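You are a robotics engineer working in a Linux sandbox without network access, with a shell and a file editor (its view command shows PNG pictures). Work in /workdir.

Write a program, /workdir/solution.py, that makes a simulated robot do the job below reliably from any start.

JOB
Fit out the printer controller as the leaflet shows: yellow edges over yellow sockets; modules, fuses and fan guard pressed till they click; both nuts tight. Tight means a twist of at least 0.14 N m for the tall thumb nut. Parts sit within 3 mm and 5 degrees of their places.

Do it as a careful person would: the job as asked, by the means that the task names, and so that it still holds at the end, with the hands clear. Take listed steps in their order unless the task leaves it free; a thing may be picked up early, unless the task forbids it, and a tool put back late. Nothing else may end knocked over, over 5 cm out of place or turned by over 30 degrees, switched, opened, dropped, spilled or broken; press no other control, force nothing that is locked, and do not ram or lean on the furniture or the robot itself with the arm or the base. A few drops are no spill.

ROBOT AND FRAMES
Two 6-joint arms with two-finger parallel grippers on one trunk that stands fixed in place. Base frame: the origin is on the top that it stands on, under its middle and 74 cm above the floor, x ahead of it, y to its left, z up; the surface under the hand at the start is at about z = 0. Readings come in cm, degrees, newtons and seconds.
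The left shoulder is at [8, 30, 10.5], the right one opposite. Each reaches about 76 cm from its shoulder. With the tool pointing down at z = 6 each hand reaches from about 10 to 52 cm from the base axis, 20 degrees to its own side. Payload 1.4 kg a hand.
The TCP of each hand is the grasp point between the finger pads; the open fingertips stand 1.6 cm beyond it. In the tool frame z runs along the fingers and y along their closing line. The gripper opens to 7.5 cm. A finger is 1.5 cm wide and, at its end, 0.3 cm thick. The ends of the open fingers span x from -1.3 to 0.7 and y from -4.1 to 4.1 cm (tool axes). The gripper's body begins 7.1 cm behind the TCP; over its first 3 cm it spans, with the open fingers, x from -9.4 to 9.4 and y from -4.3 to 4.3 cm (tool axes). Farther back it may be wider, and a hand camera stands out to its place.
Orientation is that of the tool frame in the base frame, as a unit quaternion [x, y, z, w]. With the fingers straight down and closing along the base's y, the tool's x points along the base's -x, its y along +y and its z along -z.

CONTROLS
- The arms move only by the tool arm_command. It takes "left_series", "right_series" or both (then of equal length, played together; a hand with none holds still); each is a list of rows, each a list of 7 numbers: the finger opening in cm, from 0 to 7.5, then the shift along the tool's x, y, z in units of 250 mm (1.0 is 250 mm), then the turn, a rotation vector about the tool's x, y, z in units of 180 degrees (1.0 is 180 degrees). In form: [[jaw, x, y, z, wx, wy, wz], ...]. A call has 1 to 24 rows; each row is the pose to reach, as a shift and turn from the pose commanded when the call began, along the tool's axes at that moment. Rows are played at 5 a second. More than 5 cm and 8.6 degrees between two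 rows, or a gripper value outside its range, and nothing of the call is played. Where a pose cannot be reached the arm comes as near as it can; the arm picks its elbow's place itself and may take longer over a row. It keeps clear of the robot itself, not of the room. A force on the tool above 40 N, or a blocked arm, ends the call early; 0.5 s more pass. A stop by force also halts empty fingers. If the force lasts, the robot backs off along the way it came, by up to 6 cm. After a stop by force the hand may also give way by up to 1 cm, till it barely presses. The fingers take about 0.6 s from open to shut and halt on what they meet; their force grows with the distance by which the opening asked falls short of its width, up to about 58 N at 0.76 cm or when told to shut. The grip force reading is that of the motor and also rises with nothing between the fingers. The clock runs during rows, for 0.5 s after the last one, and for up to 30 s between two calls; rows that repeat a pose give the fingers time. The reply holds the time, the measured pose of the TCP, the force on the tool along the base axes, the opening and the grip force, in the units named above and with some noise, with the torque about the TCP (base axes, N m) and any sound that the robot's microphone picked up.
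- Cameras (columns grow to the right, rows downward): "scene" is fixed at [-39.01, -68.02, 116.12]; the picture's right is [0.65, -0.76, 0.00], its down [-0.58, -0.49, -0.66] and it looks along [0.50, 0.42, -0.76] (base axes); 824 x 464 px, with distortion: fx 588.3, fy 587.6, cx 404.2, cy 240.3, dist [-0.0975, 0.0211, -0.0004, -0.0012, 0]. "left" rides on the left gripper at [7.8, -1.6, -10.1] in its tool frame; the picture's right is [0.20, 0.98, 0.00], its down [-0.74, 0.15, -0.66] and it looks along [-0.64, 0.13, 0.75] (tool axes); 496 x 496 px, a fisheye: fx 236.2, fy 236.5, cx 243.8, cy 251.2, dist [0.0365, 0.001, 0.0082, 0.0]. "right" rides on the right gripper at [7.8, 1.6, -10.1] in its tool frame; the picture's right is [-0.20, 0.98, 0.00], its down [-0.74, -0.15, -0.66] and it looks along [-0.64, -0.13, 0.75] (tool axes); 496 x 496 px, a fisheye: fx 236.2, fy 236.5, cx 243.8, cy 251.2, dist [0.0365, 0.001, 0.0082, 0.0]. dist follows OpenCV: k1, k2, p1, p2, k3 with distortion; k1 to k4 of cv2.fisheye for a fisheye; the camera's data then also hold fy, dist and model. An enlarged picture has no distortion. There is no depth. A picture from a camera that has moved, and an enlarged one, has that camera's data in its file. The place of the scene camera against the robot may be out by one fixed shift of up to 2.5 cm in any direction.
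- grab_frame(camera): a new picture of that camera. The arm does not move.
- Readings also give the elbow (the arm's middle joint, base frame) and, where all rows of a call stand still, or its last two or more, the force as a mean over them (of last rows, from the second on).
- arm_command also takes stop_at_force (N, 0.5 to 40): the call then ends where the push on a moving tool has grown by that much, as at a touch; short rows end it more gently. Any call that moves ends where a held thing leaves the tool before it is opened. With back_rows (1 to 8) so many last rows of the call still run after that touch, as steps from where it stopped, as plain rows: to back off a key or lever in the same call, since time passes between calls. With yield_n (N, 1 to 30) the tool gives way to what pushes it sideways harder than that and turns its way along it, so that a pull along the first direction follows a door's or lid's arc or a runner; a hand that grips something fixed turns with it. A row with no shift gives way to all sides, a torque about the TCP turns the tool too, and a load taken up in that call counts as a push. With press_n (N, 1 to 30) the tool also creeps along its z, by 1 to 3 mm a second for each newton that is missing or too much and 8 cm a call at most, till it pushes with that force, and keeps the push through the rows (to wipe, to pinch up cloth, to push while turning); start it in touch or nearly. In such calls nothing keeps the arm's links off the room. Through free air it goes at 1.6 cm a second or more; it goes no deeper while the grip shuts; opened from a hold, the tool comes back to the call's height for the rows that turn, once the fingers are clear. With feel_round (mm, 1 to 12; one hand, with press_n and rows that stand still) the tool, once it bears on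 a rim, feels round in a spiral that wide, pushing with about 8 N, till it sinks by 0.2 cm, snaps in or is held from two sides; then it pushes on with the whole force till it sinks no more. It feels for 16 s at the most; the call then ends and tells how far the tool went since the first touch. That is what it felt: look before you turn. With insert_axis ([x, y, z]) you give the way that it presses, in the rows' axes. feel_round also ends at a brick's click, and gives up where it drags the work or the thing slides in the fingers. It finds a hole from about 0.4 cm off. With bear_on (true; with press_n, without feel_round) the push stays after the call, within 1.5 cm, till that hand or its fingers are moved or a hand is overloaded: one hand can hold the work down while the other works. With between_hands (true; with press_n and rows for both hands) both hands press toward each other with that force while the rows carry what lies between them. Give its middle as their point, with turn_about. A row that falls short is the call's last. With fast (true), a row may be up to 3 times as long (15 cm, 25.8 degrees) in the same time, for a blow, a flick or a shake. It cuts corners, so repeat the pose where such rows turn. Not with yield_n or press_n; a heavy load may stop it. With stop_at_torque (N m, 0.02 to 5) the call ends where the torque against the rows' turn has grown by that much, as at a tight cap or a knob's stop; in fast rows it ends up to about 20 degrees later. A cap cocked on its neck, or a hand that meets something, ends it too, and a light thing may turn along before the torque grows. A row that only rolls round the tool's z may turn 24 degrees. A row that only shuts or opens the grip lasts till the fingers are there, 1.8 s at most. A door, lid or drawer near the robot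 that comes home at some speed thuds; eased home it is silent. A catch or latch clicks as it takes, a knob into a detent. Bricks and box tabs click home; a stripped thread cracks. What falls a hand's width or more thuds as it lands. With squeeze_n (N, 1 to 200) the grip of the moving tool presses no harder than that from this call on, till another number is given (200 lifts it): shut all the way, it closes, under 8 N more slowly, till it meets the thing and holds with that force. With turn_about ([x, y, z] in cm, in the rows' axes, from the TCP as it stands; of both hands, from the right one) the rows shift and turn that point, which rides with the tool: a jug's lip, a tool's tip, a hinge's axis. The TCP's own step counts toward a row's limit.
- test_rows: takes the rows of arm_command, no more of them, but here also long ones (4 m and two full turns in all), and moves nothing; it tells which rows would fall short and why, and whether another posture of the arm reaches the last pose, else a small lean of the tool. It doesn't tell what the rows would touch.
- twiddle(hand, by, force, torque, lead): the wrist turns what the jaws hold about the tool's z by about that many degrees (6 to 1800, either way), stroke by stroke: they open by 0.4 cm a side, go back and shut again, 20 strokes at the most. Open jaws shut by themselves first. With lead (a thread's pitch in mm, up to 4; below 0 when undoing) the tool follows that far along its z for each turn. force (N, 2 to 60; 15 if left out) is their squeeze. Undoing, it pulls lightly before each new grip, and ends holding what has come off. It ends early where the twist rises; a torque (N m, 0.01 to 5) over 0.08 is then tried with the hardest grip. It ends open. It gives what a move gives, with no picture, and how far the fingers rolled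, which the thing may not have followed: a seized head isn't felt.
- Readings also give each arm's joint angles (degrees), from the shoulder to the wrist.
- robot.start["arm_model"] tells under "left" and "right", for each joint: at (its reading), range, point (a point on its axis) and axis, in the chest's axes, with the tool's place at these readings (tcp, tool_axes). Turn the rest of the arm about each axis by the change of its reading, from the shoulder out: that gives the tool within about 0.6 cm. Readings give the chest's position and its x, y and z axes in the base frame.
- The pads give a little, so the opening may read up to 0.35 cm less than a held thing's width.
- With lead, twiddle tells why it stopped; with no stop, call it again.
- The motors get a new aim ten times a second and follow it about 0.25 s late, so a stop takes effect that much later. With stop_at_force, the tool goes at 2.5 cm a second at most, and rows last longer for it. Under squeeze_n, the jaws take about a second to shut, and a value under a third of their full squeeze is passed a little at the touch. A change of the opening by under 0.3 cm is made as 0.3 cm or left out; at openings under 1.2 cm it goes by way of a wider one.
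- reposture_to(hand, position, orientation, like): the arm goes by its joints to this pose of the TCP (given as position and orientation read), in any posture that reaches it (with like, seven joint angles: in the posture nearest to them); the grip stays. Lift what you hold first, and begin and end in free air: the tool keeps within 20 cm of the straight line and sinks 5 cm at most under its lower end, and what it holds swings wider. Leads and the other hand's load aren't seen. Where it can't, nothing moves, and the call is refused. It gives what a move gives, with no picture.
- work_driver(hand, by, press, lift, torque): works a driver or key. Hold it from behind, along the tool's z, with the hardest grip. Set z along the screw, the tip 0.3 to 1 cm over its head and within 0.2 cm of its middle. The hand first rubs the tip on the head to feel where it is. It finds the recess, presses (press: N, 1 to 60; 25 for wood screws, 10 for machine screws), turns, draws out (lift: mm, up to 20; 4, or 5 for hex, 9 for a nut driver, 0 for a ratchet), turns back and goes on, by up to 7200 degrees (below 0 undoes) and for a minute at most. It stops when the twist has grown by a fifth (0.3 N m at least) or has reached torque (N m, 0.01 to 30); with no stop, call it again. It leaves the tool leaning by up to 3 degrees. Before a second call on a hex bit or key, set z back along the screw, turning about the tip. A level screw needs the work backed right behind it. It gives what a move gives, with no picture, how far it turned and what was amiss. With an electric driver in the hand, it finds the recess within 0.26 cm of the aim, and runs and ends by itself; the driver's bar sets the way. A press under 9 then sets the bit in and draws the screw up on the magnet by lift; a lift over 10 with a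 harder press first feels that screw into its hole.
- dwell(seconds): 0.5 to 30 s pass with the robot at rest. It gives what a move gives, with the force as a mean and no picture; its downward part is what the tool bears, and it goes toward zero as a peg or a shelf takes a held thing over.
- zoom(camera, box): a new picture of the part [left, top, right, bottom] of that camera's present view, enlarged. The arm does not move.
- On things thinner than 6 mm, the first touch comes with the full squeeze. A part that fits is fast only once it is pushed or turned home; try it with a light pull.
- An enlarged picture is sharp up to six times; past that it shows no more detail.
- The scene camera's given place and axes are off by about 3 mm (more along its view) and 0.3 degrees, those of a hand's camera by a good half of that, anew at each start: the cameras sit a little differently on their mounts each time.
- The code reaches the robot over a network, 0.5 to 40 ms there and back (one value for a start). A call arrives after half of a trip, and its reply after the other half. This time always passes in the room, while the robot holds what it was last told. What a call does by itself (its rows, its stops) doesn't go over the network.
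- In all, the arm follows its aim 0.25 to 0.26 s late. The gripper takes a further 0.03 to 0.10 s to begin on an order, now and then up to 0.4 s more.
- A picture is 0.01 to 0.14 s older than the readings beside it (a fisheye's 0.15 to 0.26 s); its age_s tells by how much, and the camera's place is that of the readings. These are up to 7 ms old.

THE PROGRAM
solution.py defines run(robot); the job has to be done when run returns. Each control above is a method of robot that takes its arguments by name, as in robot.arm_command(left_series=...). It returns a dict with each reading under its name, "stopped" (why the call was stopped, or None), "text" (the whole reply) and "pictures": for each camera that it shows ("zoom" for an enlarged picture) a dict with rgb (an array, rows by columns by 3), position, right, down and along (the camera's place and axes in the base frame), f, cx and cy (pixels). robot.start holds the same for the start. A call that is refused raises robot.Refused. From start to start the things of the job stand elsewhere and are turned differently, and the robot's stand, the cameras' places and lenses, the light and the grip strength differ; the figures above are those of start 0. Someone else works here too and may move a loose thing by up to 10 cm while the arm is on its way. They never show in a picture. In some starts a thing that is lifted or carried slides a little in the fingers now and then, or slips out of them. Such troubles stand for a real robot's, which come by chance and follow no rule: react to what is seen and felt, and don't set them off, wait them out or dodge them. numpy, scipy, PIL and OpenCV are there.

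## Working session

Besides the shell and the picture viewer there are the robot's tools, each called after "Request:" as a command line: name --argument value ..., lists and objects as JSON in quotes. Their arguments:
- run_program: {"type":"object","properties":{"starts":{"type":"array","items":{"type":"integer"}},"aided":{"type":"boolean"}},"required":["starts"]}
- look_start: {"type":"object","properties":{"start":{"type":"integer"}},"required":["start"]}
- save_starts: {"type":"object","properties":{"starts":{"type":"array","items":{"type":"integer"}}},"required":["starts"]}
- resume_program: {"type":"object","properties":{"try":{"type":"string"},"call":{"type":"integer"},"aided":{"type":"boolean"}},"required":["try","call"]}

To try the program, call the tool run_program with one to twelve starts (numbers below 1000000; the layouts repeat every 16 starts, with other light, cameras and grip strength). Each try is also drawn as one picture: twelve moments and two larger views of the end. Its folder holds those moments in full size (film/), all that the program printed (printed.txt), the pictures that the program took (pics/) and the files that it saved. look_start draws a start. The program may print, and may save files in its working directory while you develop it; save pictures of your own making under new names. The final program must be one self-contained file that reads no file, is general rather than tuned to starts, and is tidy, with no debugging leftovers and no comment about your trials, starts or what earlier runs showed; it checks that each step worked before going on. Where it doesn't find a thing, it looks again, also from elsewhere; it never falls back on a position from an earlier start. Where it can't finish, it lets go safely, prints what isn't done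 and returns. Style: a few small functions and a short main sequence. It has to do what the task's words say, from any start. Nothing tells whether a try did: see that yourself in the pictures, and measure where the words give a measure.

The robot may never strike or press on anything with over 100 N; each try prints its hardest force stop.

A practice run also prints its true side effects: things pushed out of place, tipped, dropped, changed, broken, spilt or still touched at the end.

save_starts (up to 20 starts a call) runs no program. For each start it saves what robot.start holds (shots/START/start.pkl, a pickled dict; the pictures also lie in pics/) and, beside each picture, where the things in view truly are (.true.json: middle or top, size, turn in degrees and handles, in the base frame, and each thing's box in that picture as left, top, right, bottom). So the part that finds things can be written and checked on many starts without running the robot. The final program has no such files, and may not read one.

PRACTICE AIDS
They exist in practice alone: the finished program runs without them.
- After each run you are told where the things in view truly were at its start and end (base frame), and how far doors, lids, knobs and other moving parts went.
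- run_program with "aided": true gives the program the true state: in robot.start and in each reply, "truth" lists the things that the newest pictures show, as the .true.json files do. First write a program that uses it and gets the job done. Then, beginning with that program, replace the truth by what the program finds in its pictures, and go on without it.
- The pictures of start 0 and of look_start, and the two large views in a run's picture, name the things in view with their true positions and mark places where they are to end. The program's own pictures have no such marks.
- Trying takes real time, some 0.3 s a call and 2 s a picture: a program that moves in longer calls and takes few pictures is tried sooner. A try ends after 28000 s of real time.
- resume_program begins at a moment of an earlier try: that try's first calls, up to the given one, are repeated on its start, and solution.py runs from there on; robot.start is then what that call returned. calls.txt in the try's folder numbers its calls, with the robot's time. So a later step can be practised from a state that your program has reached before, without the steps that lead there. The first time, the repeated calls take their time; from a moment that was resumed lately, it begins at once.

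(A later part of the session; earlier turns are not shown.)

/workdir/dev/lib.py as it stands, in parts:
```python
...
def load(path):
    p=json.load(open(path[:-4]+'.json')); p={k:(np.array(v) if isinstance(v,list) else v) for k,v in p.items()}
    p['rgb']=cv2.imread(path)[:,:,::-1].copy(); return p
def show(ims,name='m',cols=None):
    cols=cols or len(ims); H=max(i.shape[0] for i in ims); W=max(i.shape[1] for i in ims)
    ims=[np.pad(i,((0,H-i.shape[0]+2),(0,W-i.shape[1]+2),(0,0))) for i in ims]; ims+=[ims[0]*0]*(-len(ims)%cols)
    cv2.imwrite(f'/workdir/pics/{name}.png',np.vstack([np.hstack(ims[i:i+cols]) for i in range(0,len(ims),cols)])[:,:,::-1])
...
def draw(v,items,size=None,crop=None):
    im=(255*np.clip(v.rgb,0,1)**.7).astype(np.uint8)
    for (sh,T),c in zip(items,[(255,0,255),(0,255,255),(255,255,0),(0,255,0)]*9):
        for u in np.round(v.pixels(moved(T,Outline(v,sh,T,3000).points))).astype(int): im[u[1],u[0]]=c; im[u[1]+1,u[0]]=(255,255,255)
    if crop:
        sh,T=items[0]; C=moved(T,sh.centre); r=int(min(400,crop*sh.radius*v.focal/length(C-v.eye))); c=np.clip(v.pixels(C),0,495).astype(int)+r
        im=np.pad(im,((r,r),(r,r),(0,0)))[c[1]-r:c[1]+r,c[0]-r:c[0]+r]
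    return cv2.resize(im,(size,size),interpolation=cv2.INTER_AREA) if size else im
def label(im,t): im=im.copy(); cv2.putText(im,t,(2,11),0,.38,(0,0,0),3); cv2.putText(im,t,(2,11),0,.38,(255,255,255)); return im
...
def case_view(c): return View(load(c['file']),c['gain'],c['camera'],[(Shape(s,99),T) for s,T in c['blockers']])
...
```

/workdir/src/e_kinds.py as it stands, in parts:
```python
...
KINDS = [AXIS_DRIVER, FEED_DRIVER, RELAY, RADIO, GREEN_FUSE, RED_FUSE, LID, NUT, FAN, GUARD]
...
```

```bash
cd /workdir/dev; export OMP_NUM_THREADS=1 OPENBLAS_NUM_THREADS=1; cat > i4.py <<'EOF'
from lib import *
R=pickle.load(open('ident.pkl','rb')); K={k.name:k for k in KINDS}; ims=[]
for a in sys.argv[1:]:
    i,_,n=a.partition(':'); run,c,want,true,res=R[int(i)]; v=case_view(c); name,T,sh,cn=next(r for r in res if r[0].startswith(n or want))
    ims.append(label(draw(v,[(K[name].shape,T)],240,1.7),'%s %s %.2f'%(i,name,sh)))
show(ims,cols=5)
EOF
python i4.py 1 73 113 169 160 175 176 31:fan 89:fan 0:thumb
```

```text
(no output)
```

View /workdir/pics/m.png

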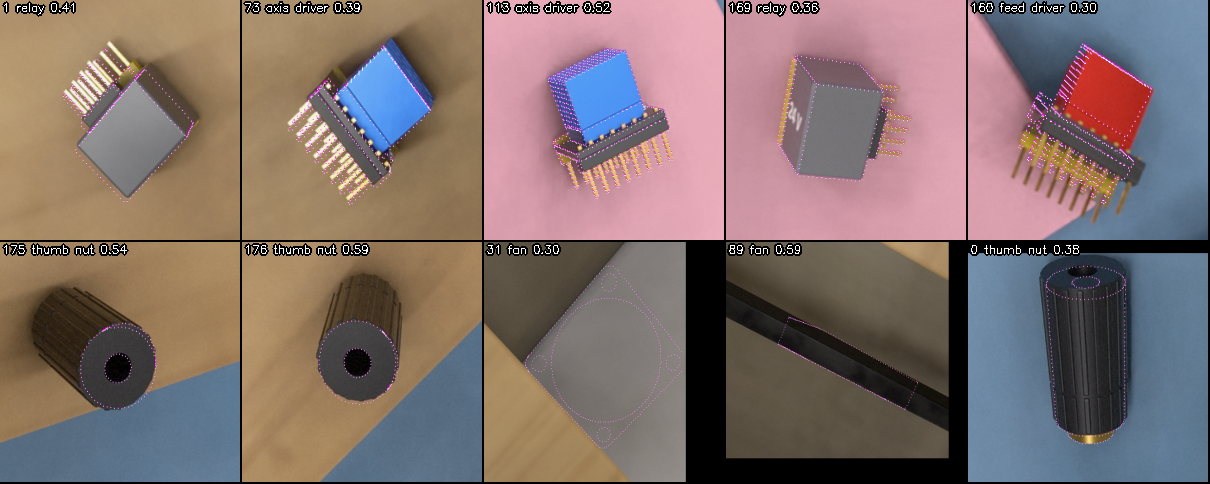

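```bash
cd /workdir/dev; export OMP_NUM_THREADS=1 OPENBLAS_NUM_THREADS=1; cat ed.py; cat > i3.py <<'EOF'
from lib import *
D=pickle.load(open('ident2.pkl','rb')); K={k.name:k for k in KINDS}
def ok(r):
    tot=sum(n for n,m in r['odds'].values())
    return r['share']>(.45 if r['name']=='fan' else .3) and all(m>=0 for c,(n,m) in r['odds'].items() if n>tot/6) and abs(r['low'])<1.8 and r['tilt']<45
for i,(run,call,want,true,row) in enumerate(D):
    P=sorted([r for r in row if ok(r)],key=lambda r:-(r['share']-.12)*r['count'])
    if len(P)>1 or (P and true and P[0]['name']!=true) or (not P and true in [r['name'] for r in row]) or (P and not true and P[0]['share']<.48):
        print(i,run[:3],run[9:],call,'want',want,'true',true,'|',' | '.join('%s %.2f %d z%.1f t%d %s'%(r['name'],r['share'],r['count'],r['low'],r['tilt'],' '.join('%s%.1f'%(c[:2],m) for c,(n,m) in r['odds'].items() if n>12)) for r in (P or [r for r in row if r['name']==true])),'' if P else 'REJ')
EOF
python i3.py; cat ../src/h_chart.py
```

```text
def sub(f,a,b,n=1):
    s=open('/workdir/src/'+f).read(); assert s.count(a)>=1,(f,a); assert n==0 or s.count(a)==n,(f,a,s.count(a)); open('/workdir/src/'+f,'w').write(s.replace(a,b))
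def cut(f,a,b,new):
    s=open('/workdir/src/'+f).read(); i=s.index(a); j=s.index(b,i) if b else len(s); open('/workdir/src/'+f,'w').write(s[:i]+new+s[j:])
0 015 0 50 want relay true None | thumb nut 0.38 214 z-1.2 t4 ye1.5 da0.9 | relay 0.34 228 z-1.5 t4 ye-2.9 gr0.9 
10 015 0 87 want radio true None | relay 0.47 413 z0.4 t1 ye2.4 da0.9 gr0.8 
11 015 0 90 want radio true axis driver | axis driver 0.49 725 z0.3 t1 bl3.1 ye0.5 da0.4 | relay 0.46 383 z0.1 t23 ye-0.5 gr0.0 
17 015 3 141 want thumb nut true thumb nut | thumb nut 0.28 254 z-0.9 t0 ye-1.0 da0.9 REJ
21 015 3 154 want thumb nut true fan | fan 0.73 514 z-0.2 t0 da0.4 li2.1 ho0.0 | thumb nut 0.48 212 z-0.3 t29 ye-3.4 da0.6 
29 015 3 254 want thumb nut true radio | radio 0.46 412 z0.0 t1 bl2.3 ye1.9 li1.8 | relay 0.37 216 z-1.1 t8 ye2.1 gr1.3 
30 015 3 257 want thumb nut true fan | fan 0.64 512 z-0.2 t0 da0.3 li2.1 ho0.0 | thumb nut 0.45 222 z1.7 t3 ye-3.5 da0.3 
31 015 3 260 want thumb nut true None | thumb nut 0.33 162 z-0.2 t1 ye-1.1 da1.0 
73 020 0 53 want axis driver true axis driver | axis driver 0.39 796 z0.1 t9 bl3.1 ye-0.2 da0.8 REJ
77 020 0 258 want feed driver true feed driver | feed driver 0.43 715 z0.1 t12 re3.1 ye1.4 da0.7 | red fuse 0.37 267 z-0.8 t16 re3.3 li0.1 
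81 020 0 329 want relay true relay | relay 0.02 466 z-0.9 t18 ye-1.7 da-3.5 gr-3.5 REJ
83 020 0 337 want relay true None | relay 0.31 510 z0.2 t11 ye1.3 da-0.8 gr1.0 
99 020 0 725 want thumb nut true thumb nut | relay 0.32 515 z0.5 t13 ye-2.4 da1.1 gr1.0 | thumb nut 0.49 215 z-0.2 t3 ye0.8 da0.6 
104 020 3 338 want relay true thumb nut | relay 0.34 255 z1.3 t8 ye-2.2 gr1.1 | thumb nut 0.33 254 z-0.2 t4 ye1.0 da0.8 
111 020 4 127 want axis driver true axis driver | axis driver 0.61 741 z0.3 t1 bl3.2 ye0.7 da0.3 | relay 0.51 349 z-0.5 t28 ye-0.4 gr0.1 
115 020 4 247 want feed driver true None | feed driver 0.62 807 z0.2 t1 re3.3 ye1.5 da0.6 | red fuse 0.35 267 z0.5 t32 re3.5 li0.2 
120 020 4 393 want relay true None | relay 0.52 425 z0.4 t0 ye1.5 da0.6 gr1.1 | thumb nut 0.34 218 z-1.7 t1 ye-1.8 da0.9 
121 020 4 397 want relay true None | thumb nut 0.43 220 z0.2 t11 ye-2.3 da1.1 
130 020 4 449 want relay true thumb nut | relay 0.42 205 z0.7 t2 ye-1.3 gr1.1 | thumb nut 0.32 254 z-0.4 t4 ye1.1 da0.7 ho0.0 
134 020 4 466 want relay true None | relay 0.33 202 z-1.0 t8 ye-1.5 gr1.8 
137 020 4 476 want relay true fan | fan 0.73 514 z-0.2 t0 da0.3 li2.1 ho0.0 | thumb nut 0.31 190 z-1.4 t5 da0.4 ho0.0 
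155 020 5 136 want axis driver true axis driver | axis driver 0.05 824 z-1.8 t14 bl-2.4 ye-3.5 da-3.4 REJ
157 020 5 264 want axis driver true axis driver | axis driver 0.48 757 z-0.4 t1 bl3.5 ye1.4 da-0.1 REJ
160 020 5 324 want feed driver true feed driver | feed driver 0.30 790 z-2.0 t3 re3.1 ye0.4 da0.9 REJ
# ---------------------------------------------------------------- a chart of the bench top

CHART_CELL, CHART_COARSE = 0.25, 4
CHANNELS = ("blue", "red", "green", "yellow", "teal", "dull")


def disc(radius):
    return (length(grid(2 * int(radius / CHART_CELL) + 1, CHART_CELL)) <= radius).astype(np.uint8)


def disc_sum(image, radius):
    """The square cm of something within a radius of each cell."""
    return cv2.filter2D(image.astype(np.float32), -1, disc(radius) * CHART_CELL ** 2)


def opened(mask, radius):
    """A mask without what is too narrow for a disc."""
    return cv2.morphologyEx(mask.astype(np.uint8), cv2.MORPH_OPEN, disc(radius)) > 0


def sight_quality(eye, points):
    """Above 1 where a camera is near and steep enough over points to show small parts."""
    rays = eye - points
    return 90 * rays[..., 2] ** 2 / length(rays) ** 3


class Chart:
    """The bench as seen from above, pieced together from wide pictures."""

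    def __init__(self):
        x, y = np.meshgrid(np.arange(1, 65, CHART_CELL), np.arange(-74, 74, CHART_CELL), indexing="ij")
        self.points = np.dstack([x, y, np.full(x.shape, 0.6)])
        self.rgb, self.quality = np.full(self.points.shape, MAT, np.float32), np.zeros(x.shape)
        self.ignored, self.plate, self.tray = np.zeros((3, *x.shape), bool)

    def within(self, frame, *sizes):
        return (abs(moved(inverse(frame), self.points)[..., :2]) < np.divide(sizes, 2)).all(-1)

    def mark(self, board, leaflet):
        """Notes where the fixed things are."""
        self.plate, self.tray = self.within(board, 17, 25), self.within(board, 11, 16)
        self.ignored = self.within(board, 12.4, 17.4) | self.within(board, 3, 21.2) | self.near(np.zeros(3), 7)
        for side in (1, -1):
            self.ignored |= self.within(pose((6, 30 * side, 0)), 9, 22)
        if leaflet is not None:
            self.ignored |= self.within(leaflet @ pose(14 * X), 29, 43.5)
        self.forget_colours()

    def add(self, view):
        coarse = self.points[::CHART_COARSE, ::CHART_COARSE]
        shown = view.shows(coarse) & (angle_between(coarse - view.eye, view.camera[:3, 2]) < 57)
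        shown = np.kron(cv2.erode(shown.astype(np.uint8), np.ones((3, 3))), np.ones((CHART_COARSE,) * 2))
        quality = sight_quality(view.eye, self.points) * shown
        newer = quality > np.clip(0.8 * self.quality, 0.4, 1.5)
        self.rgb[newer], self.quality[newer] = view.sample(view.pixels(self.points), 1)[newer], quality[newer]
        self.forget_colours()

    def near(self, point, radius):
        return length(self.points[..., :2] - point[:2]) < radius

    def clear(self, point, radius):
        self.rgb[self.near(point, radius)] = MAT
        self.forget_colours()

    def forget_colours(self):
        self.__dict__.pop("colours", None)

    def colours(self):
        """Masks of the cells that show each colour and of those that show anything but bare ground; the ground's level."""
        alike = dict(zip(COLOURS, np.moveaxis(likeness(self.rgb, RANGES), -1, 0)))
        pink = opened(disc_sum(alike["pink"] > 0.3, 1) > 1.5, 2).astype(np.uint8)
        if pink.any():
            cv2.fillConvexPoly(pink, cv2.boxPoints(cv2.minAreaRect(cv2.findNonZero(pink))).round().astype(int), 1)
        pad = disc_sum(pink, 1.1) > 0.01
        alike["red"] = np.maximum(alike["red"], alike["pink"] * ~pad)
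        ground = np.max([alike["mat"], alike["wood"], alike["pink"] * pad], 0)
        alike["dull"] = np.max([alike[name] for name in ("dark", "grey", "light")], 0)
        found = {name: (alike[name] > 0.4) & (alike[name] > ground) & ~self.ignored for name in (*CHANNELS, "board")}
        bright = np.any([found[name] for name in CHANNELS[:-1]], 0)
        found["dull"] = opened(found["dull"] & ~bright & ~self.plate, 0.4)
        found["thing"] = bright | opened((ground < 0.15) & ~self.ignored & ~self.plate, 0.4)
        return found | {"pad": pad, "level": np.maximum(0.4 * self.plate, 0.6 * (disc_sum(pink, 0.4) > 0.01))}

    def peaks(self, image, blur, least):
        """A mask of the peaks of a blurred image."""
        image = cv2.GaussianBlur(image.astype(np.float32), (0, 0), blur / CHART_CELL)
        return (image >= cv2.dilate(image, np.ones((13, 13)))) & (image > least)

    def spots(self, kind):
        """Points where something of a kind may lie, the likeliest first."""
        shown, (telling, size) = self.colours, next(iter(kind.looks.items()))
        crowding = (disc_sum(shown["thing"], 5) - disc_sum(shown["thing"], 3.2)) / 46 * (kind is not LID)
        cells = self.peaks(shown["thing"], 0.8, 0.2) & (crowding < 0.4)
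        for name in kind.looks.keys() - {"dull"}:
            cells |= self.peaks(shown[name], 0.45 * np.sqrt(kind.looks[name] + 0.3), 0.06)
        misfits = {name: (np.sqrt(abs(disc_sum(shown[name], 2.5))) - np.sqrt(kind.looks.get(name, 0))) ** 2 for name in CHANNELS}
        misfits["dull"] = np.where(self.plate, np.minimum(misfits["dull"], 0.6), misfits["dull"] / (1 if telling == "dull" else 3))
        misfit = sum(misfits.values()) + crowding * (8 if telling == "dull" else 2) + (length(self.points - 25 * X) / 55) ** 4
        cells &= misfit < 6.5
        return self.points[cells][np.argsort(misfit[cells])]

    def at(self, image, points):
        cells = np.round((points[..., :2] - self.points[0, 0, :2]) / CHART_CELL).astype(int).clip(0, np.array(image.shape) - 1)
        return image[cells[..., 0], cells[..., 1]]

    def room(self):
        """How far each cell is from all but open ground."""
        taken = self.colours["thing"] | self.colours["pad"] | self.ignored | self.plate | (self.quality == 0)
        return cv2.distanceTransform((~taken).astype(np.uint8), cv2.DIST_L2, 5) * CHART_CELL

    def ground(self, point, radius):
        """The height of the highest thing that a part may rest on about a point."""
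        return np.maximum(self.colours["level"], 6.5 * self.tray)[self.near(point, radius)].max(initial=0)

    def heights(self, but, radius):
        """How high what lies in each cell may be, but for what is within a radius of a point."""
        things = self.colours["thing"] & ~self.near(but, radius)
        large = opened(disc_sum(things, 1) > 1.5, 3.2)
        return np.max([1.7 * things, 3.4 * large, 6.3 * (large & self.colours["teal"])], 0)
```

```bash
cd /workdir; cat src/l_grasps.py src/i_bench.py; sed -n 30,91p src/c_models.py
```

```text
# ---------------------------------------------------------------- ways to hold a part
# A grasp is the tool's pose in the part's frame.

PITCHES, SPARE, EDGE = (0, 12, -12, 24, -24, 36, -36), 0.7, 0.58  # degrees; cm beside a part; half a fingertip's width
REACH_SLACK = 4  # degrees
PASSING, SHIFTING = 4, 30  # the costs of a pass from hand to hand, and of laying a part down to pick it anew


@dataclass
class Grasps:
    frames: np.ndarray
    widths: np.ndarray
    costs: np.ndarray

    def __getitem__(self, among):
        return Grasps(self.frames[among], self.widths[among], self.costs[among])

    def __add__(self, other):
        return Grasps(*(np.concatenate(pair) for pair in zip(vars(self).values(), vars(other).values())))

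    def plus(self, costs):
        """Those that further costs leave possible, the cheapest first."""
        costs = self.costs + costs
        return Grasps(self.frames, self.widths, costs)[np.argsort(costs)[: np.isfinite(costs).sum()]]


def gathered(entries):
    return Grasps(*map(np.array, zip(*entries)))


@functools.cache
def top_grasps(kind):
    height, *widths = kind.top
    return gathered((pose((*kind.shape.centre[:2], height + rise + EDGE * abs(np.sin(np.radians(pitch))))) @ turn(Z, yaw) @ DOWN
                     @ turn(Y, pitch) @ pose(-TIP * Z), widths[1 - round(yaw / 90) % 2], (pitch / 17) ** 2 + 8 * rise)
                    for yaw in range(0, 360, 30 if kind is NUT else 90) for pitch in PITCHES for rise in kind.rises)


@functools.cache
def side_grasps(kind):
    """The fingers reach in from a side of the part, or from under it; or they only take it by its ends, to shift it."""
    edge, *widths = kind.side
    entries = []
    for quarter, pitch, flip in itertools.product(range(4), PITCHES, (0, 180)):
        level = turn(Z, 90 * quarter) @ frame_along(-Y, Z)
        depth, width = widths[1 - quarter % 2], widths[quarter % 2]
        tool = turn(Z, flip) @ pose((0, 0, min(depth / 2, 0.6) - TIP))
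        entries.append((pose((*kind.shape.centre[:2], edge - EDGE)) @ level @ turn(Y, pitch) @ tool, width, (pitch / 25) ** 2))
        if not flip:
            entries.append((pose((*kind.shape.centre[:2], edge)) @ turn(Z, 90 * quarter) @ turn(Y, pitch) @ pose(-TIP * Z), depth, 2 + (pitch / 17) ** 2))
        if depth < 1 or kind.shape.radius < 1.8:
            entries.append((pose(kind.shape.centre) @ level @ turn(Z, 90) @ turn(Y, pitch) @ tool, kind.shape.sizes[2], 3 + (pitch / 25) ** 2))
    return gathered(entries)


def barred(possible):
    return np.where(possible, 0, np.inf)


def strain(bench, arm, tools, opening=None):
    """The cost of poses that take the joints near their limits, there or on the way down to them."""
    slack = np.min([arm.slack(poses) for poses in (tools, tools @ pose(-3 * Z), bench.raised(arm, tools @ pose(-3 * Z), opening))], 0)
    return barred(slack > REACH_SLACK) + 8 / np.maximum(slack, 1)


def fitting_costs(bench, arm, kind, place, grasps):
    """For each grasp: the cost of fitting the part with it, and the pose that the part then gets."""
    goals = bench.board @ pose(place) @ kind.symmetries
    tools = goals[:, None] @ grasps.frames
    lean = angle_between(grasps.frames[:, :3, 2], -Z)
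    costs = strain(bench, arm, tools, 3) + barred((lean < kind.most_lean) & (arm.slack(pose(4 * Z) @ tools) > REACH_SLACK))
    costs += abs(arm.chain.roll(arm.solve(tools)) + 70) / 100 if kind is NUT else 0
    costs, shape = np.where(np.isnan(costs), np.inf, costs), board_shape(bench)
    best = costs.argmin(0)
    costs = costs.min(0)
    for k in np.flatnonzero(np.isfinite(costs)):
        spheres = np.concatenate([arm.hand_spheres(grasps.widths[k] + spare) for spare in (-0.1, 0.5)])
        room = shape.clearance(moved(inverse(bench.board) @ tools[best[k], k], spheres[:, :3])) - spheres[:, 3]
        costs[k] += barred(room.min() > -0.05 and room[spheres[:, 3] > 0].min() > 1)
    return costs, goals[best]


def fitting_grasps(bench, arm, kind, place):
    grasps = top_grasps(kind)
    return grasps.plus(fitting_costs(bench, arm, kind, place, grasps)[0])


def hidden_share(obstacles, eye, kind, frame):
    """How much of a part is hidden from an eye."""
    points = moved(frame, kind.shape.points[:: len(kind.shape.points) // 40])
    return np.mean(obstacles.cast(eye, points - eye)[0] < 1)


def passing_costs(giver, kind, grasp, width, takes):
    """The cost of taking the part with each of some grasps while the giver has it in a grasp of its own."""
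    hand = Shape(placed(grasp, giver.hand_solids(width) + fingers(round(width + 1, 1)).solids), 99)
    costs = []
    for frame, wide in zip(takes.frames, takes.widths):
        spheres = np.concatenate([giver.other.hand_spheres(wide + spare) for spare in (0, 2 * SPARE)])
        room = (hand.clearance(moved(frame, spheres[:, :3])) - spheres[:, 3]).min()
        hidden = hidden_share(hand, moved(frame, giver.other.mount[:3, 3] - 2 * Z), kind, np.eye(4))
        costs.append(barred(room > 0.05) + 0.3 / (0.1 + max(room, 0)) + 6 * hidden ** 2)
    return np.array(costs)


def useful_grasps(bench, arm, kind, place):
    """All grasps, each with the cost of what has to follow it: fitting, passing on, or laying down elsewhere."""
    grasps = top_grasps(kind) + side_grasps(kind) if kind.side else top_grasps(kind)
    takes = fitting_grasps(bench, arm.other, kind, place)[:10]
    costs = np.minimum(fitting_costs(bench, arm, kind, place, grasps)[0], SHIFTING)
    for k in np.flatnonzero(angle_between(grasps.frames[:, :3, 2], -Z) > 60):
        passing = takes.costs + passing_costs(arm, kind, grasps.frames[k], grasps.widths[k], takes)
        costs[k] = min(costs[k], PASSING + passing.min(initial=np.inf))
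    return grasps.plus(costs)


def picking_poses(kind, frame, grasps, opening):
    """Poses of the tool for a part that lies in some pose: the fingers are level and stay above the ground.
    Also how far that leaves them from where the grasps would have them (cm, degrees)."""
    tools = frame[..., None, :, :] @ grasps.frames
    tips, closing = moved(tools, TIP * Z), tools[..., :3, 1]
    across = unit(closing * (1, 1, 0) + 1e-9 * X)
    along = unit(tools[..., :3, 2] - (tools[..., :3, 2] * across).sum(-1, keepdims=True) * across)
    level = frame_along(along, np.cross(across, along), tips - TIP * along)
    heights = moved(frame, kind.shape.corners)[..., 2]
    ground = heights.min(-1) + np.clip(0.5 * np.ptp(heights, axis=-1) - 0.4, -0.1, 0.3)
    sunk = np.maximum(ground[..., None] - moved(level, fingers(opening).corners)[..., 2].min(-1), 0)
    return pose(sunk[..., None] * Z) @ level, sunk, angle_between(closing, across)


def picking_costs(bench, arm, kind, frame, grasps):
    """The cost of each grasp for a part that lies in some pose (or in each of several), by the arm's reach alone."""
    tools, sunk, skew = picking_poses(kind, frame, grasps, 3.0)
    steep = angle_between(tools[..., :3, 2], -Z)
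    return (strain(bench, arm, tools, 3) + barred((steep < 42) & (skew < (46 if kind is NUT else 36)) & (sunk < 0.9))
            + (skew / 20) ** 2 * (kind is not NUT) + 4 * sunk ** 2 + (steep / 25) ** 2), tools


def picking_pose(bench, kind, frame, grasp):
    """The tool's pose for one grasp, raised if the fingers would meet higher ground beside the part; also by how much."""
    tool = picking_poses(kind, frame, grasp, 3.0)[0][0]
    points = moved(tool, np.concatenate([finger_points(round(grasp.widths[0] + spare, 1))[:, :3] for spare in (0, 2 * SPARE)]))
    levels = bench.chart.at(bench.chart.colours["level"], points)
    rise = (levels + 0.15 - points[:, 2])[levels > moved(frame, kind.shape.corners)[:, 2].min() + 0.25].max(initial=0)
    return pose(rise * Z) @ tool, rise


def picking_grasps(bench, arm, kind, frame, grasps):
    """The grasps that can pick a part where it lies, clear of all about it, the best first."""
    grasps = grasps.plus(picking_costs(bench, arm, kind, frame, grasps)[0])[:40]
    centre, top, costs = middle(kind, frame), moved(frame, kind.shape.corners)[:, 2].max(), []
    heights, fixed = bench.chart.heights(centre, kind.shape.radius + 0.8), bench.fixtures(-3, centre)
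    for k, width in enumerate(grasps.widths):
        (tool, rise), opening = picking_pose(bench, kind, frame, grasps[[k]]), min(width + 2 * SPARE, WIDEST)
        centres, radii = (values[7:] for values in arm.spheres(arm.solve(tool), opening))
        lows = centres[:, 2] - radii
        room = board_shape(bench).clearance(moved(inverse(bench.board), centres[radii == 0] + 0.15 * Z)).min()
        clash = np.maximum(bench.chart.at(heights, centres) - lows, 0).max()
        costs.append(barred(bench.gaps(arm, arm.solve(tool), fixed, opening) > 0.7 and lows[radii > 0].min() > 0.8
                            and not bench.folded(arm, arm.solve(tool)))
                     + 4 * clash + 40 * max(-room, 0) + 5 * rise + 150 * max(lows.min() + 0.35 - top, 0))
    return grasps.plus(np.array(costs))
# ---------------------------------------------------------------- the bench, and getting about over it

CRUISE, FAR = 7.5, 51.5  # the height that clears all parts; where tall things may begin


class Bench:
    """Both arms and all that is known about the room."""

    def __init__(self, robot):
        self.arms = [Arm(robot, side) for side in ("left", "right")]
        self.arms[0].other, self.arms[1].other = self.arms[::-1]
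        self.chart, self.random = Chart(), np.random.default_rng(0)
        self.board, self.leaflet, self.fitted, self.notes = None, None, [], []

    def note(self, point, kind):
        """Remembers what lies at a point: a kind of part, or None."""
        self.forget(point)
        self.notes.append((point, kind))

    def forget(self, point):
        self.notes = [note for note in self.notes if length(note[0][:2] - point[:2]) > 2.2]

    def nearest(self, point):
        return min(self.arms, key=lambda arm: length(arm.chain.points[0] - point))

    def fixtures(self, floor=0.0, visiting=None):
        """Solids to keep clear of. The far end of the bench is open only about a point that is to be visited."""
        solids = [box(0, 0, 400, 400, -10, floor, "wood"), rod(0, 0, 11, 0, 8, "dark"), box(-7, 0, 20, 9, 0, 90, "dark"),
                  box(90, 0, 40, 400, 0, 90, "grey")]
        lanes = [(0, 400)] if visiting is None or visiting[0] < FAR - 14 else [(visiting[1] + side * 115, 200) for side in (1, -1)]
        solids += [box(FAR + 20, y, 40, wide, 0, 22, "grey") for y, wide in lanes]
        if self.lid_top():
            solids += placed(self.board, [box(0, 0, 6, 21, 0, self.lid_top() - 1.5, "light"), box(0, 0, 6, 6, 0, self.lid_top(), "teal")])
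        if self.leaflet is None:
            return solids + [box(FAR + 15, 0, 40, 400, 0, 12, "grey")]
        return solids + placed(self.leaflet, [(*[np.array([(0, y, 0), (19.5, y, 0), (13.5, y, 26.7)])[::-1] for y in (-21.2, 21.2)], "light")])

    def gaps(self, arm, postures, solids, opening=None):
        """For each posture, how far the arm stays from the solids. Its upper arm may be low."""
        centres, radii = arm.spheres(np.asarray(postures), opening)
        return (Shape(solids, 99).clearance(centres) - radii)[..., 3:].min(-1)

    def folded(self, arm, postures):
        """Whether the hand comes near its own base or upper arm."""
        centres, radii = arm.spheres(np.asarray(postures))
        own = np.concatenate([centres[..., :5, :], np.broadcast_to(arm.limbs[0][1], centres[..., :1, :].shape)], -2)
        return (length(centres[..., 19:, None, :] - own[..., None, :, :]) - radii[19:, None]).min((-1, -2)) < 6

    def route(self, arm, start, goal, visiting=None):
        """Corners of a clear way between two postures, or None."""
        solids = self.fixtures(CRUISE - 1.5, visiting) + arm.other.solids()
        margin = min(1.5, self.gaps(arm, [start, goal], solids).min() - 0.3)

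        def clear(corners):
            postures = np.concatenate([np.linspace(a, b, int(abs(a - b).max() / 4) + 2) for a, b in itertools.pairwise(corners)])
            return (self.gaps(arm, postures, solids).min() > margin and arm.chain.slack(postures).min() > 0
                    and not self.folded(arm, postures[1:-1]).any())

        ways = [[start, goal]]
        for wander in np.linspace(0.1, 1.5, 120):
            lift = wander * (self.random.normal(size=6) * (12, 10, 10, 18, 18, 8) - (0, 25, 0, 15, 0, 0))
            shares = np.sort(self.random.uniform(-0.2, 1.2, self.random.integers(1, 3))).clip(0, 1)
            ways.append([start, *(start + share * (goal - start) + lift for share in shares), goal])
        return next(filter(clear, ways), None)

    def raised(self, arm, tools, opening=None):
        """Poses lifted till the fingers and their load clear all parts; far ones are also drawn in, to stay in reach."""
        centres, radii = arm.spheres(arm.motors, opening)
        lowest = moved(tools, moved(inverse(arm.tool), centres[radii == 0]))[..., 2].min(-1)
        lift, outward = np.maximum(self.cruise(tools[..., :3, 3]) - lowest, 0), (tools[..., :3, 3] - arm.chain.points[0]) * (1, 1, 0)
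        return pose(lift[..., None] * (Z - unit(outward) * np.clip(length(outward) / 12 - 2.8, 0, 0.8)[..., None])) @ tools

    def cruise(self, points):
        near_lid = self.lid_top() > 0 and length(points[..., :2] - self.board[:2, 3]) < 16
        return np.where(near_lid, self.lid_top() + 1.5, CRUISE)

    def lid_top(self):
        return LID_REST + 6.4 if any(kind is LID for kind, _ in self.fitted) else 0

    def travel(self, arm, tool):
        """Goes to a pose: straight up from among the parts, over them by a clear way, and straight down."""
        start, end = self.raised(arm, arm.tool), self.raised(arm, tool)
        first, last = arm.line(arm.tool, start) or [arm.motors], arm.line(end, tool)
        way = last and self.route(arm, first[-1], arm.solve(end), max(start[:3, 3], end[:3, 3], key=lambda point: point[0]))
        if not way:
            raise NoWay("no clear way")
        arm.play(arm.steps([arm.motors, *first, *way, *last]))

    def park(self, arm):
        """Draws an arm back to its own side, out of the other's way."""
        x, y, _ = arm.chain.points[0]
        tool = pose((x + 21, 1.33 * y, 22)) @ turn(Z, 25 * np.sign(y)) @ turn(Y, 140)
        if apart(arm.tool, tool)[0] > 3:
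            self.travel(arm, tool)

    def make_room(self, arm, tool):
        """Parks the other arm if it is near the way to a pose."""
        postures = np.linspace(arm.motors, arm.solve(self.raised(arm, tool)), 8)
        if not self.gaps(arm, postures, arm.other.solids()).min() > 7:
            self.park(arm.other)

    def viewpoints(self, arm, points, distances, slant=0.45, count=4000):
        """Reachable poses of the tool that each have one of the points in clear view."""
        points = np.reshape(points, (-1, 3))[self.random.integers(len(np.reshape(points, (-1, 3))), size=count)]
        backs = unit(self.random.normal(size=(count, 3)) * (slant, slant, 0) + Z)
        eyes = points + backs * self.random.uniform(*distances, (count, 1))
        tools = frame_along(-backs, self.random.normal(size=(count, 3)), eyes) @ turn(X, -26) @ inverse(arm.mount)
        tools = tools[arm.slack(tools) > 5]
        postures = arm.solve(tools)
        solids = self.fixtures(CRUISE) + arm.other.solids()
        return tools[:600][(self.gaps(arm, postures[:600], solids) > 1.5) & ~self.folded(arm, postures[:600])]

    def effort(self, arm, tools):
        """About how many seconds it takes to get to poses."""
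        return length((arm.solve(tools) - arm.motors) * (1.2, 1, 1, 1, 1, 1)) / 40

    def go_to_best(self, arm, tools, costs):
        for tool in tools[np.argsort(costs)[:4]]:
            with contextlib.suppress(NoWay):
                return self.travel(arm, tool)
        raise NoWay("nowhere to look from")

def fuse_solids(colour):
    blades = [box(0, y, 0.06, 0.53, 0, 0.63, "light") for y in (0.47, -0.47)]
    return blades + [box(0, 0, 0.38, 1.9, 0.63, 1.58, colour), box(0, 0, 0.5, 1.9, 1.58, 1.875, colour)]


def bore(x, y, diameter, height, sides=14):
    return rod(x, y, diameter, -DECAL, height + DECAL, "hole", sides)


def nut_solids():
    return [rod(0, 0, 1.31, 0, 0.4, "yellow", 24), rod(0, 0, 1.92, 0.4, 3.8, "dark", 32), bore(0, 0, 0.68, 3.8)]


def fan_solids():
    holes = [bore(a * FAN_HOLES, b * FAN_HOLES, 0.49, 1) for a, b in QUADRANTS]
    return holes + [box(0, 0, 4.02, 4.02, 0, 1, "dark", 0.32), rod(0, 0, 3.7, -DECAL, 1 + DECAL, "dark", 32),
                    rod(0, 0, 1.51, 1, 1 + 2 * DECAL, "light", 24)]


def guard_solids():
    holes = [bore(a * FAN_HOLES, b * FAN_HOLES, 0.44, 0.79) for a, b in QUADRANTS]
    bars = [box(0, y, 2 * np.sqrt(1.33 ** 2 - y ** 2), 0.16, -2 * DECAL, 0.79 + 2 * DECAL, "yellow") for y in (-0.9, -0.3, 0.3, 0.9)]
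    return holes + bars + [box(0, 0, 4.2, 4.2, 0, 0.79, "yellow", 0.3), bore(0, 0, 2.66, 0.79, 32)]


def lid_solids():
    solids = [box(0, 0, 11.4, 16.4, 0, 3.2, "light"), box(0, 0, 4.8, 4.8, 3.2, 4.59, "teal", 0.42),
              rod(0, 0, 3.6, 4.59, 4.59 + DECAL, "teal", 32)]
    solids += [rod(a * FAN_HOLES, b * FAN_HOLES, 0.38, 4.59, 6.15, "teal") for a, b in QUADRANTS]
    for side in (1, -1):
        solids += [box(0, side * STUD_Y, 2, 2, 0, 0.68, "light", 0.2), rod(0, side * STUD_Y, 0.65, 0.68, 0.68 + DECAL, "hole")]
        solids += [box(0, side * (4.2 + 0.7 * k), 6, 0.24, 3.2, 3.2 + DECAL, "dark") for k in range(5)]
    return solids


DRIVER_SPOTS, RELAY_SPOTS = [(2.6, 5.4), (2.6, 1.8), (2.6, -1.8), (2.6, -5.4)], [(-2.4, 5.4), (-2.4, 1.8)]
RADIO_SPOT, FUSE_SPOTS = (-2.6, -1.9), {"green": (-3.6, -5.6), "red": (-1.0, -5.6)}


def socket(x, y, long, wide, colour, wall=0.085):
    return [box(x, y, long, wide, PCB_TOP, SOCKET_TOP, colour),
            box(x, y, long - 2 * wall, wide - 2 * wall, SOCKET_TOP, SOCKET_TOP + DECAL, "dark")]


def module_sockets(x, y, apart_by, yellow_pins, dark_pins):
    return (socket(x, y + apart_by / 2, yellow_pins * PITCH + 0.205, 0.5, "yellow")
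            + socket(x, y - apart_by / 2, dark_pins * PITCH + 0.205, 0.5, "dark")
            + [box(x, y, 2.45, 2.86, PCB_TOP, PCB_TOP + DECAL, "light"), box(x, y, 2.31, 2.71, PCB_TOP, PCB_TOP + 2 * DECAL, "board")])


def board_solids():
    """The plate with its tray and circuit board; the origin is under the plate's middle."""
    solids = [box(0, 0, 16, 24, 0, 0.4, "dark", 0.6), box(0, 0, 10, 15, 0.4, PCB_TOP, "board")]
    for side in (1, -1):
        solids += [box(side * 5.56, 0, 0.3, 16.42, 0.4, 1.62, "light"), box(0, side * 8.06, 11.42, 0.3, 0.4, 1.62, "light"),
                   box(0, side * 9.16, 2, 1.9, 0.4, 1.56, "light", 0.2), rod(0, side * STUD_Y, 0.55, 1.56, 3.07, "grey")]
    for spots, *sizes in ((DRIVER_SPOTS, 1.27, 8, 8), (RELAY_SPOTS, 1.0, 6, 4), ([RADIO_SPOT], 2.0, 7, 7)):
        solids += [solid for spot in spots for solid in module_sockets(*spot, *sizes)]
    solids += [solid for colour, spot in FUSE_SPOTS.items() for solid in socket(*spot, 0.66, 2.0, colour, 0.165)]
    solids += [rod(4.3, y, 0.65, PCB_TOP, 1.98, "light") for y in (-3.6, 0, 3.6)]
    return solids + [box(-0.2, 3.6, 1.0, 1.2, PCB_TOP, 1.455, "dark")]
```

```bash
cd /workdir/dev; cat hook.py | cut -c1-220; cat res r_res.py r_full.py; cat lg sm
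```

```text
# ================================================================ development hook
import json, os, pickle, time, traceback, sys, io
np.set_printoptions(precision=2, suppress=True, linewidth=200)
class Dev: calls=0; t=0.; depth=0; file=None; cases=[]; truth={}; bench=None; cpu=0.; offset=0
def log(*a):
    if Dev.file is None: Dev.file=open('log.txt','w',buffering=1)
    print('%4d %6.1f'%(Dev.calls,Dev.t),'  '*Dev.depth,*a,file=Dev.file)
def fmt(v):
    if isinstance(v,Arm): return v.side
    if isinstance(v,Kind): return v.name
    if isinstance(v,Sighting): return '<%s share %.2f n %d>'%(fmt(v.frame),v.share,v.count)
    if isinstance(v,np.ndarray):
        if v.shape==(4,4): return '[%.2f %.2f %.2f z(%.2f %.2f %.2f) x(%.2f %.2f %.2f)]'%(*v[:3,3],*v[:3,2],*v[:3,0])
        return str(v) if v.size<8 else 'array%s'%(v.shape,)
    if isinstance(v,(tuple,list)): return '('+', '.join(fmt(e) for e in v[:6])+')'
    if isinstance(v,float): return '%.2f'%v
    if isinstance(v,(int,str,bool,type(None),np.bool_)): return str(v)
    return ''
class Proxy:
    def __init__(s,robot): s.robot=robot; s.start=robot.start; s.Refused=robot.Refused; s.note(robot.start)
    def note(s,r):
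        for c,p in r.get('pictures',{}).items():
            os.makedirs('my',exist_ok=True); p['file']='%s/my/%03d_%s.png'%(os.getcwd(),Dev.calls,c); cv2.imwrite(p['file'],p['rgb'][...,::-1],[cv2.IMWRITE_PNG_COMPRESSION,1])
            json.dump({k:np.asarray(v).tolist() for k,v in p.items() if k!='rgb'},open(p['file'][:-4]+'.json','w'))
        Dev.t=r.get('t',Dev.t)
    def __getattr__(s,name):
        def call(**k):
            t=time.process_time()-Dev.cpu
            try: r=getattr(s.robot,name)(**k)
            except s.Refused as e: log('REFUSED',name,e); raise
            Dev.calls+=1; s.note(r); Dev.cpu=time.process_time()
            if name not in('zoom','grab_frame'):
                side=k.get('hand') or ('left' if 'left_series' in k else 'right'); rows=k.get(side+'_series',[[0]])
                words=r['text'].split('\n')[0] if 'left_position' in r else r['text']
                log('.',name[:3],side[0],len(rows),{a:b for a,b in k.items() if 'series' not in a and a not in('hand','insert_axis')} or '','jaw %.2f gap %.2f grip %.0f'%(rows[-1][0],r[side+'_finger_gap'],r[side+'_grip_f
                    'p',np.array(r[side+'_position']),'F',np.round(r[side+'_contact_force']).astype(int),'M%.2f'%r[side+'_moment'][2] if 'stop_at_torque' in k else '','cpu %.1f'%t if t>.5 else '',words_of(r))
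            return r
        return call
def words_of(r):
    import re
    lines=[l for l in r['text'].split('\n') if not re.match(r'\s*(t|left|right|chest|stops)[_ :]',l)]
    return re.sub(r'\s+',' ',' | '.join(lines))[:400]
def shape_name(sh):
    for k in KINDS:
        if k.shape is sh: return k.name
    return 'board' if sh is BOARD else 'leaflet' if sh is LEAFLET else sh.solids
def trace(name,owner=None):
    f=getattr(owner,name) if owner else globals()[name]
    def g(*a,**k):
        log(name,*[fmt(v) for v in a],*['%s=%s'%(n,fmt(v)) for n,v in k.items()]); Dev.depth+=1
        try: r=f(*a,**k)
        except Setback as e: log('SETBACK',e); raise
        finally: Dev.depth-=1
        if r is not None: log('=',name,fmt(r))
        return r
    setattr(owner,name,g) if owner else globals().__setitem__(name,g)
def record(name):
    f=globals()[name]
    def g(view,shape,*a,**k):
        if getattr(Dev,'inside',0): return f(view,shape,*a,**k)
        Dev.inside=1
        try: r=f(view,shape,*a,**k)
        finally: Dev.inside=0
        n=shape_name(shape)
        vd=lambda view: dict(file=view.file,gain=view.gain,camera=view.camera,blockers=[(b.solids,T) for b,T in view.blockers])
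        also=[vd(v) for v in a[3]] if name=='fit' and len(a)>3 else []
        with open('cases.pkl','ab') as out:
            pickle.dump(dict(fn=name,call=Dev.calls,**vd(view),also=also,shape=n,args=a[:3] if also else a,kw=k,frame=r.frame,share=r.share,count=r.count),out)
        log('~',name+'2'*bool(also),n if isinstance(n,str) else 'shape',fmt(r))
        return r
    globals()[name]=g
_init=View.__init__
def _view_init(s,picture,gain,*a,**k): _init(s,picture,gain,*a,**k); s.file=picture.get('file'); s.gain=gain
View.__init__=_view_init
for _n in ('fit','track','search'): record(_n)
TRACED='get_bearings sweep study_board find_leaflet'.split()
class Pk(pickle.Pickler):
    def persistent_id(s,o):
        if isinstance(o,Kind): return ('kind',o.name)
        if isinstance(o,Proxy): return ('robot',)
        if type(o).__module__==Bench.__module__ and not isinstance(o,type):
            if id(o) in s.seen: return ('ref',id(o))
            s.seen[id(o)]=o; return ('obj',id(o),type(o).__name__)
def save_bench(bench,name):
    if isinstance(bench.chart.__dict__.get('colours'),dict): bench.chart.forget_colours()
    with open(name,'wb') as f:
        p=Pk(f); p.seen={}; p.dump(bench); done=set()
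        while len(done)<len(p.seen):
            for i,o in list(p.seen.items()):
                if i not in done: done.add(i); p.dump((i,o.__dict__))
def load_bench(name,robot):
    objs={}
    class U(pickle.Unpickler):
        def persistent_load(s,k):
            if k[0]=='kind': return next(x for x in KINDS if x.name==k[1])
            if k[0]=='robot': return robot
            if k[0]=='obj': objs[k[1]]=object.__new__(globals()[k[2]])
            return objs[k[1]]
    with open(name,'rb') as f:
        u=U(f); bench=u.load()
        while True:
            try: i,d=u.load()
            except EOFError: return bench
            objs[i].__dict__.update(d)
def dev_run(robot,body):
    for n in TRACED:
        if '.' in n: trace(n.split('.')[1],globals()[n.split('.')[0]])
        elif n in globals(): trace(n)
    t=time.time()
    try: body(Proxy(robot))
    except Exception: log(traceback.format_exc()); print('CRASH',traceback.format_exc().strip().split('\n')[-1][:200])
    print(os.path.basename(os.getcwd()),'t %.0f real %.0f calls %d'%(Dev.t,time.time()-t,Dev.calls))
def patch_bench(b):
    ch=b.chart
    if not hasattr(ch,'tray'): ch.mark(b.board,b.leaflet)
    return b
#!/bin/bash
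# usage: res RUN STEP [steps to do, python list] : builds a solution that resumes from that bench; prints the call number
cd /workdir; f=$(ls runs/$1/bench$2_*.pkl | tail -1); c=${f##*_}; c=${c%.pkl}
cat > dev/r_res.py <<EOT
def _resumed(robot):
    bench=load_bench('/workdir/$f',robot); Dev.calls=$c
    for a in bench.arms: a.read(robot.start)
    try:
        for n in ${3:-range(len(bench.fitted),14)}: do_step(bench,*STEPS[n])
    except (Setback,Missing) as e: print('stopped',e)
    clear_hands(bench)
def run(robot): dev_run(robot,_resumed)
EOT
python dev/build.py r_full.py r_res.py; echo call $c
def _resumed(robot):
    bench=load_bench('/workdir/runs/018_start3/bench0_53.pkl',robot); Dev.calls=53
    for a in bench.arms: a.read(robot.start)
    try:
        for n in [0,7,6]: do_step(bench,*STEPS[n])
    except (Setback,Missing) as e: print('stopped',e)
    clear_hands(bench)
def run(robot): dev_run(robot,_resumed)
TRACED+='find inspect identify pick_up close_in take_hold look_in_hand hand_over lay_down fetch chart_anew Bench.park Fitting.carry_out Fitting.post_watcher Fitting.press_home Fitting.screw_down note_losses clear_hands'.split()
_sight=Fitting.sight
def _logged(s):
    v=_sight(s); m=to_twist(inverse(s.goal)@s.part); log('miss',m[:3],np.round(np.degrees(m[3:]),1),'views',len(v),'held',fmt(s.arm.held)); return v
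Fitting.sight=_logged
_step=do_step
def do_step(bench,kind,place):
    n=STEPS.index((kind,place)); save_bench(bench,'bench%d_%d.pkl'%(n,Dev.calls)); log('STEP',n); _step(bench,kind,place); log('DONE',n)
_run=run
def run(robot): dev_run(robot,_run)
_play=Arm.play
def _logged_play(s,postures,**k):
    m0,l0=s.motors.copy(),s.lead.copy(); _play(s,postures,**k)
    with open('moves.pkl','ab') as f: pickle.dump(dict(side=s.side,m0=m0,l0=l0,path=np.array(postures),m1=s.motors.copy(),call=Dev.calls,force=s.force),f)
Arm.play=_logged_play
#!/usr/bin/env python
"""lg RUN from to [level 0..3 | regex to keep] [width]"""
import sys,re
run,a,b=sys.argv[1],int(sys.argv[2]),int(sys.argv[3]); lv=sys.argv[4] if len(sys.argv)>4 else '1'; w=int(sys.argv[5]) if len(sys.argv)>5 else 130
keep={'0':r'STEP|SETBACK|REFUSED|stopped|Error|^\d+ (lay_down|chart_anew|note_)|heard: (?!snap)'}
keep['1']=keep['0']+r'|miss|= identify|^\d+ (inspect|hand_over|screw)|heard|feel|torque'
keep['2']=r'^\d+ (?!= (find|inspect|close_in|pick_up|fetch|hand_over)|find|close_in|pick_up|look_in|identify|park|~|fetch|carry)'
keep['3']=r'^\d+ (?!= (find|inspect|pick_up|fetch|hand_over)|find|close_in|pick_up|identify|park|fetch|carry)'
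last=''
for l in open('/workdir/runs/%s/log.txt'%run):
    m=re.match(r'\s*(\d+)\s+[\d.]+\s+(.*)',l)
    if not m or not a<=int(m[1])<=b: continue
    l=m[1]+' '+m[2]
    for x,y in ((r' +',' '),(r'\b0\.(\d)',r'.\1'),(r' x\([^)]*\)',''),(r' cpu [\d.]+',''),('; the commanded pose is now.*',''),(' share ',' '),(r'\. arm ',''),(r' n \d+>','>'),(' jaw ',' j'),(' gap ',' g'),(' grip ',' f'),(r"['{}:]",''),('axis driver','drv'),('thumb nut','nut'),(r'\[ ','['),(r' \]',']'),(' views ',' v')): l=re.sub(x,y,l)
    if lv in '01': l=re.sub(' held .*| z\\(.*','',l)
    if re.search(keep.get(lv,lv).replace('heard:','heard'),l) and l!=last: print(l[:w].rstrip()); last=l
#!/usr/bin/env python
"""sm RUN... : one line per run of steps and setbacks"""
import sys,re,glob
for run in [r.split('/')[-1] for a in sys.argv[1:] for r in sorted(glob.glob('/workdir/runs/'+a+'*'))]:
    out=[];last=None;stack=[]
    for l in open('/workdir/runs/%s/log.txt'%run):
        m=re.match(r'\s*(\d+)\s+[\d.]+ ( *)(.*)',l)
        if not m: continue
        c,t=m[1],m[3].strip()
        if t.startswith('STEP'): out.append('| S%s@%s'%(t.split()[1],c))
        elif t.startswith('SETBACK') and (c,t)!=last: last=(c,t); out.append('%s:%s;'%(c,re.sub(r"\b(a|the|part|is|has|of|be|to|it|its)\b ?",'',t[8:])[:26].strip()))
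        elif re.match('lay_down|chart_anew|REFUSED|Traceback',t): out.append('%s:%s'%(c,t[:5]))
        elif 'heard:' in t and not re.search('heard: (snap|click)$',t): out.append('%s:%s'%(c,t.split('heard:')[1][:12]))
    print(run,' '.join(out)[:int(__import__('os').environ.get('W',1100))])
```

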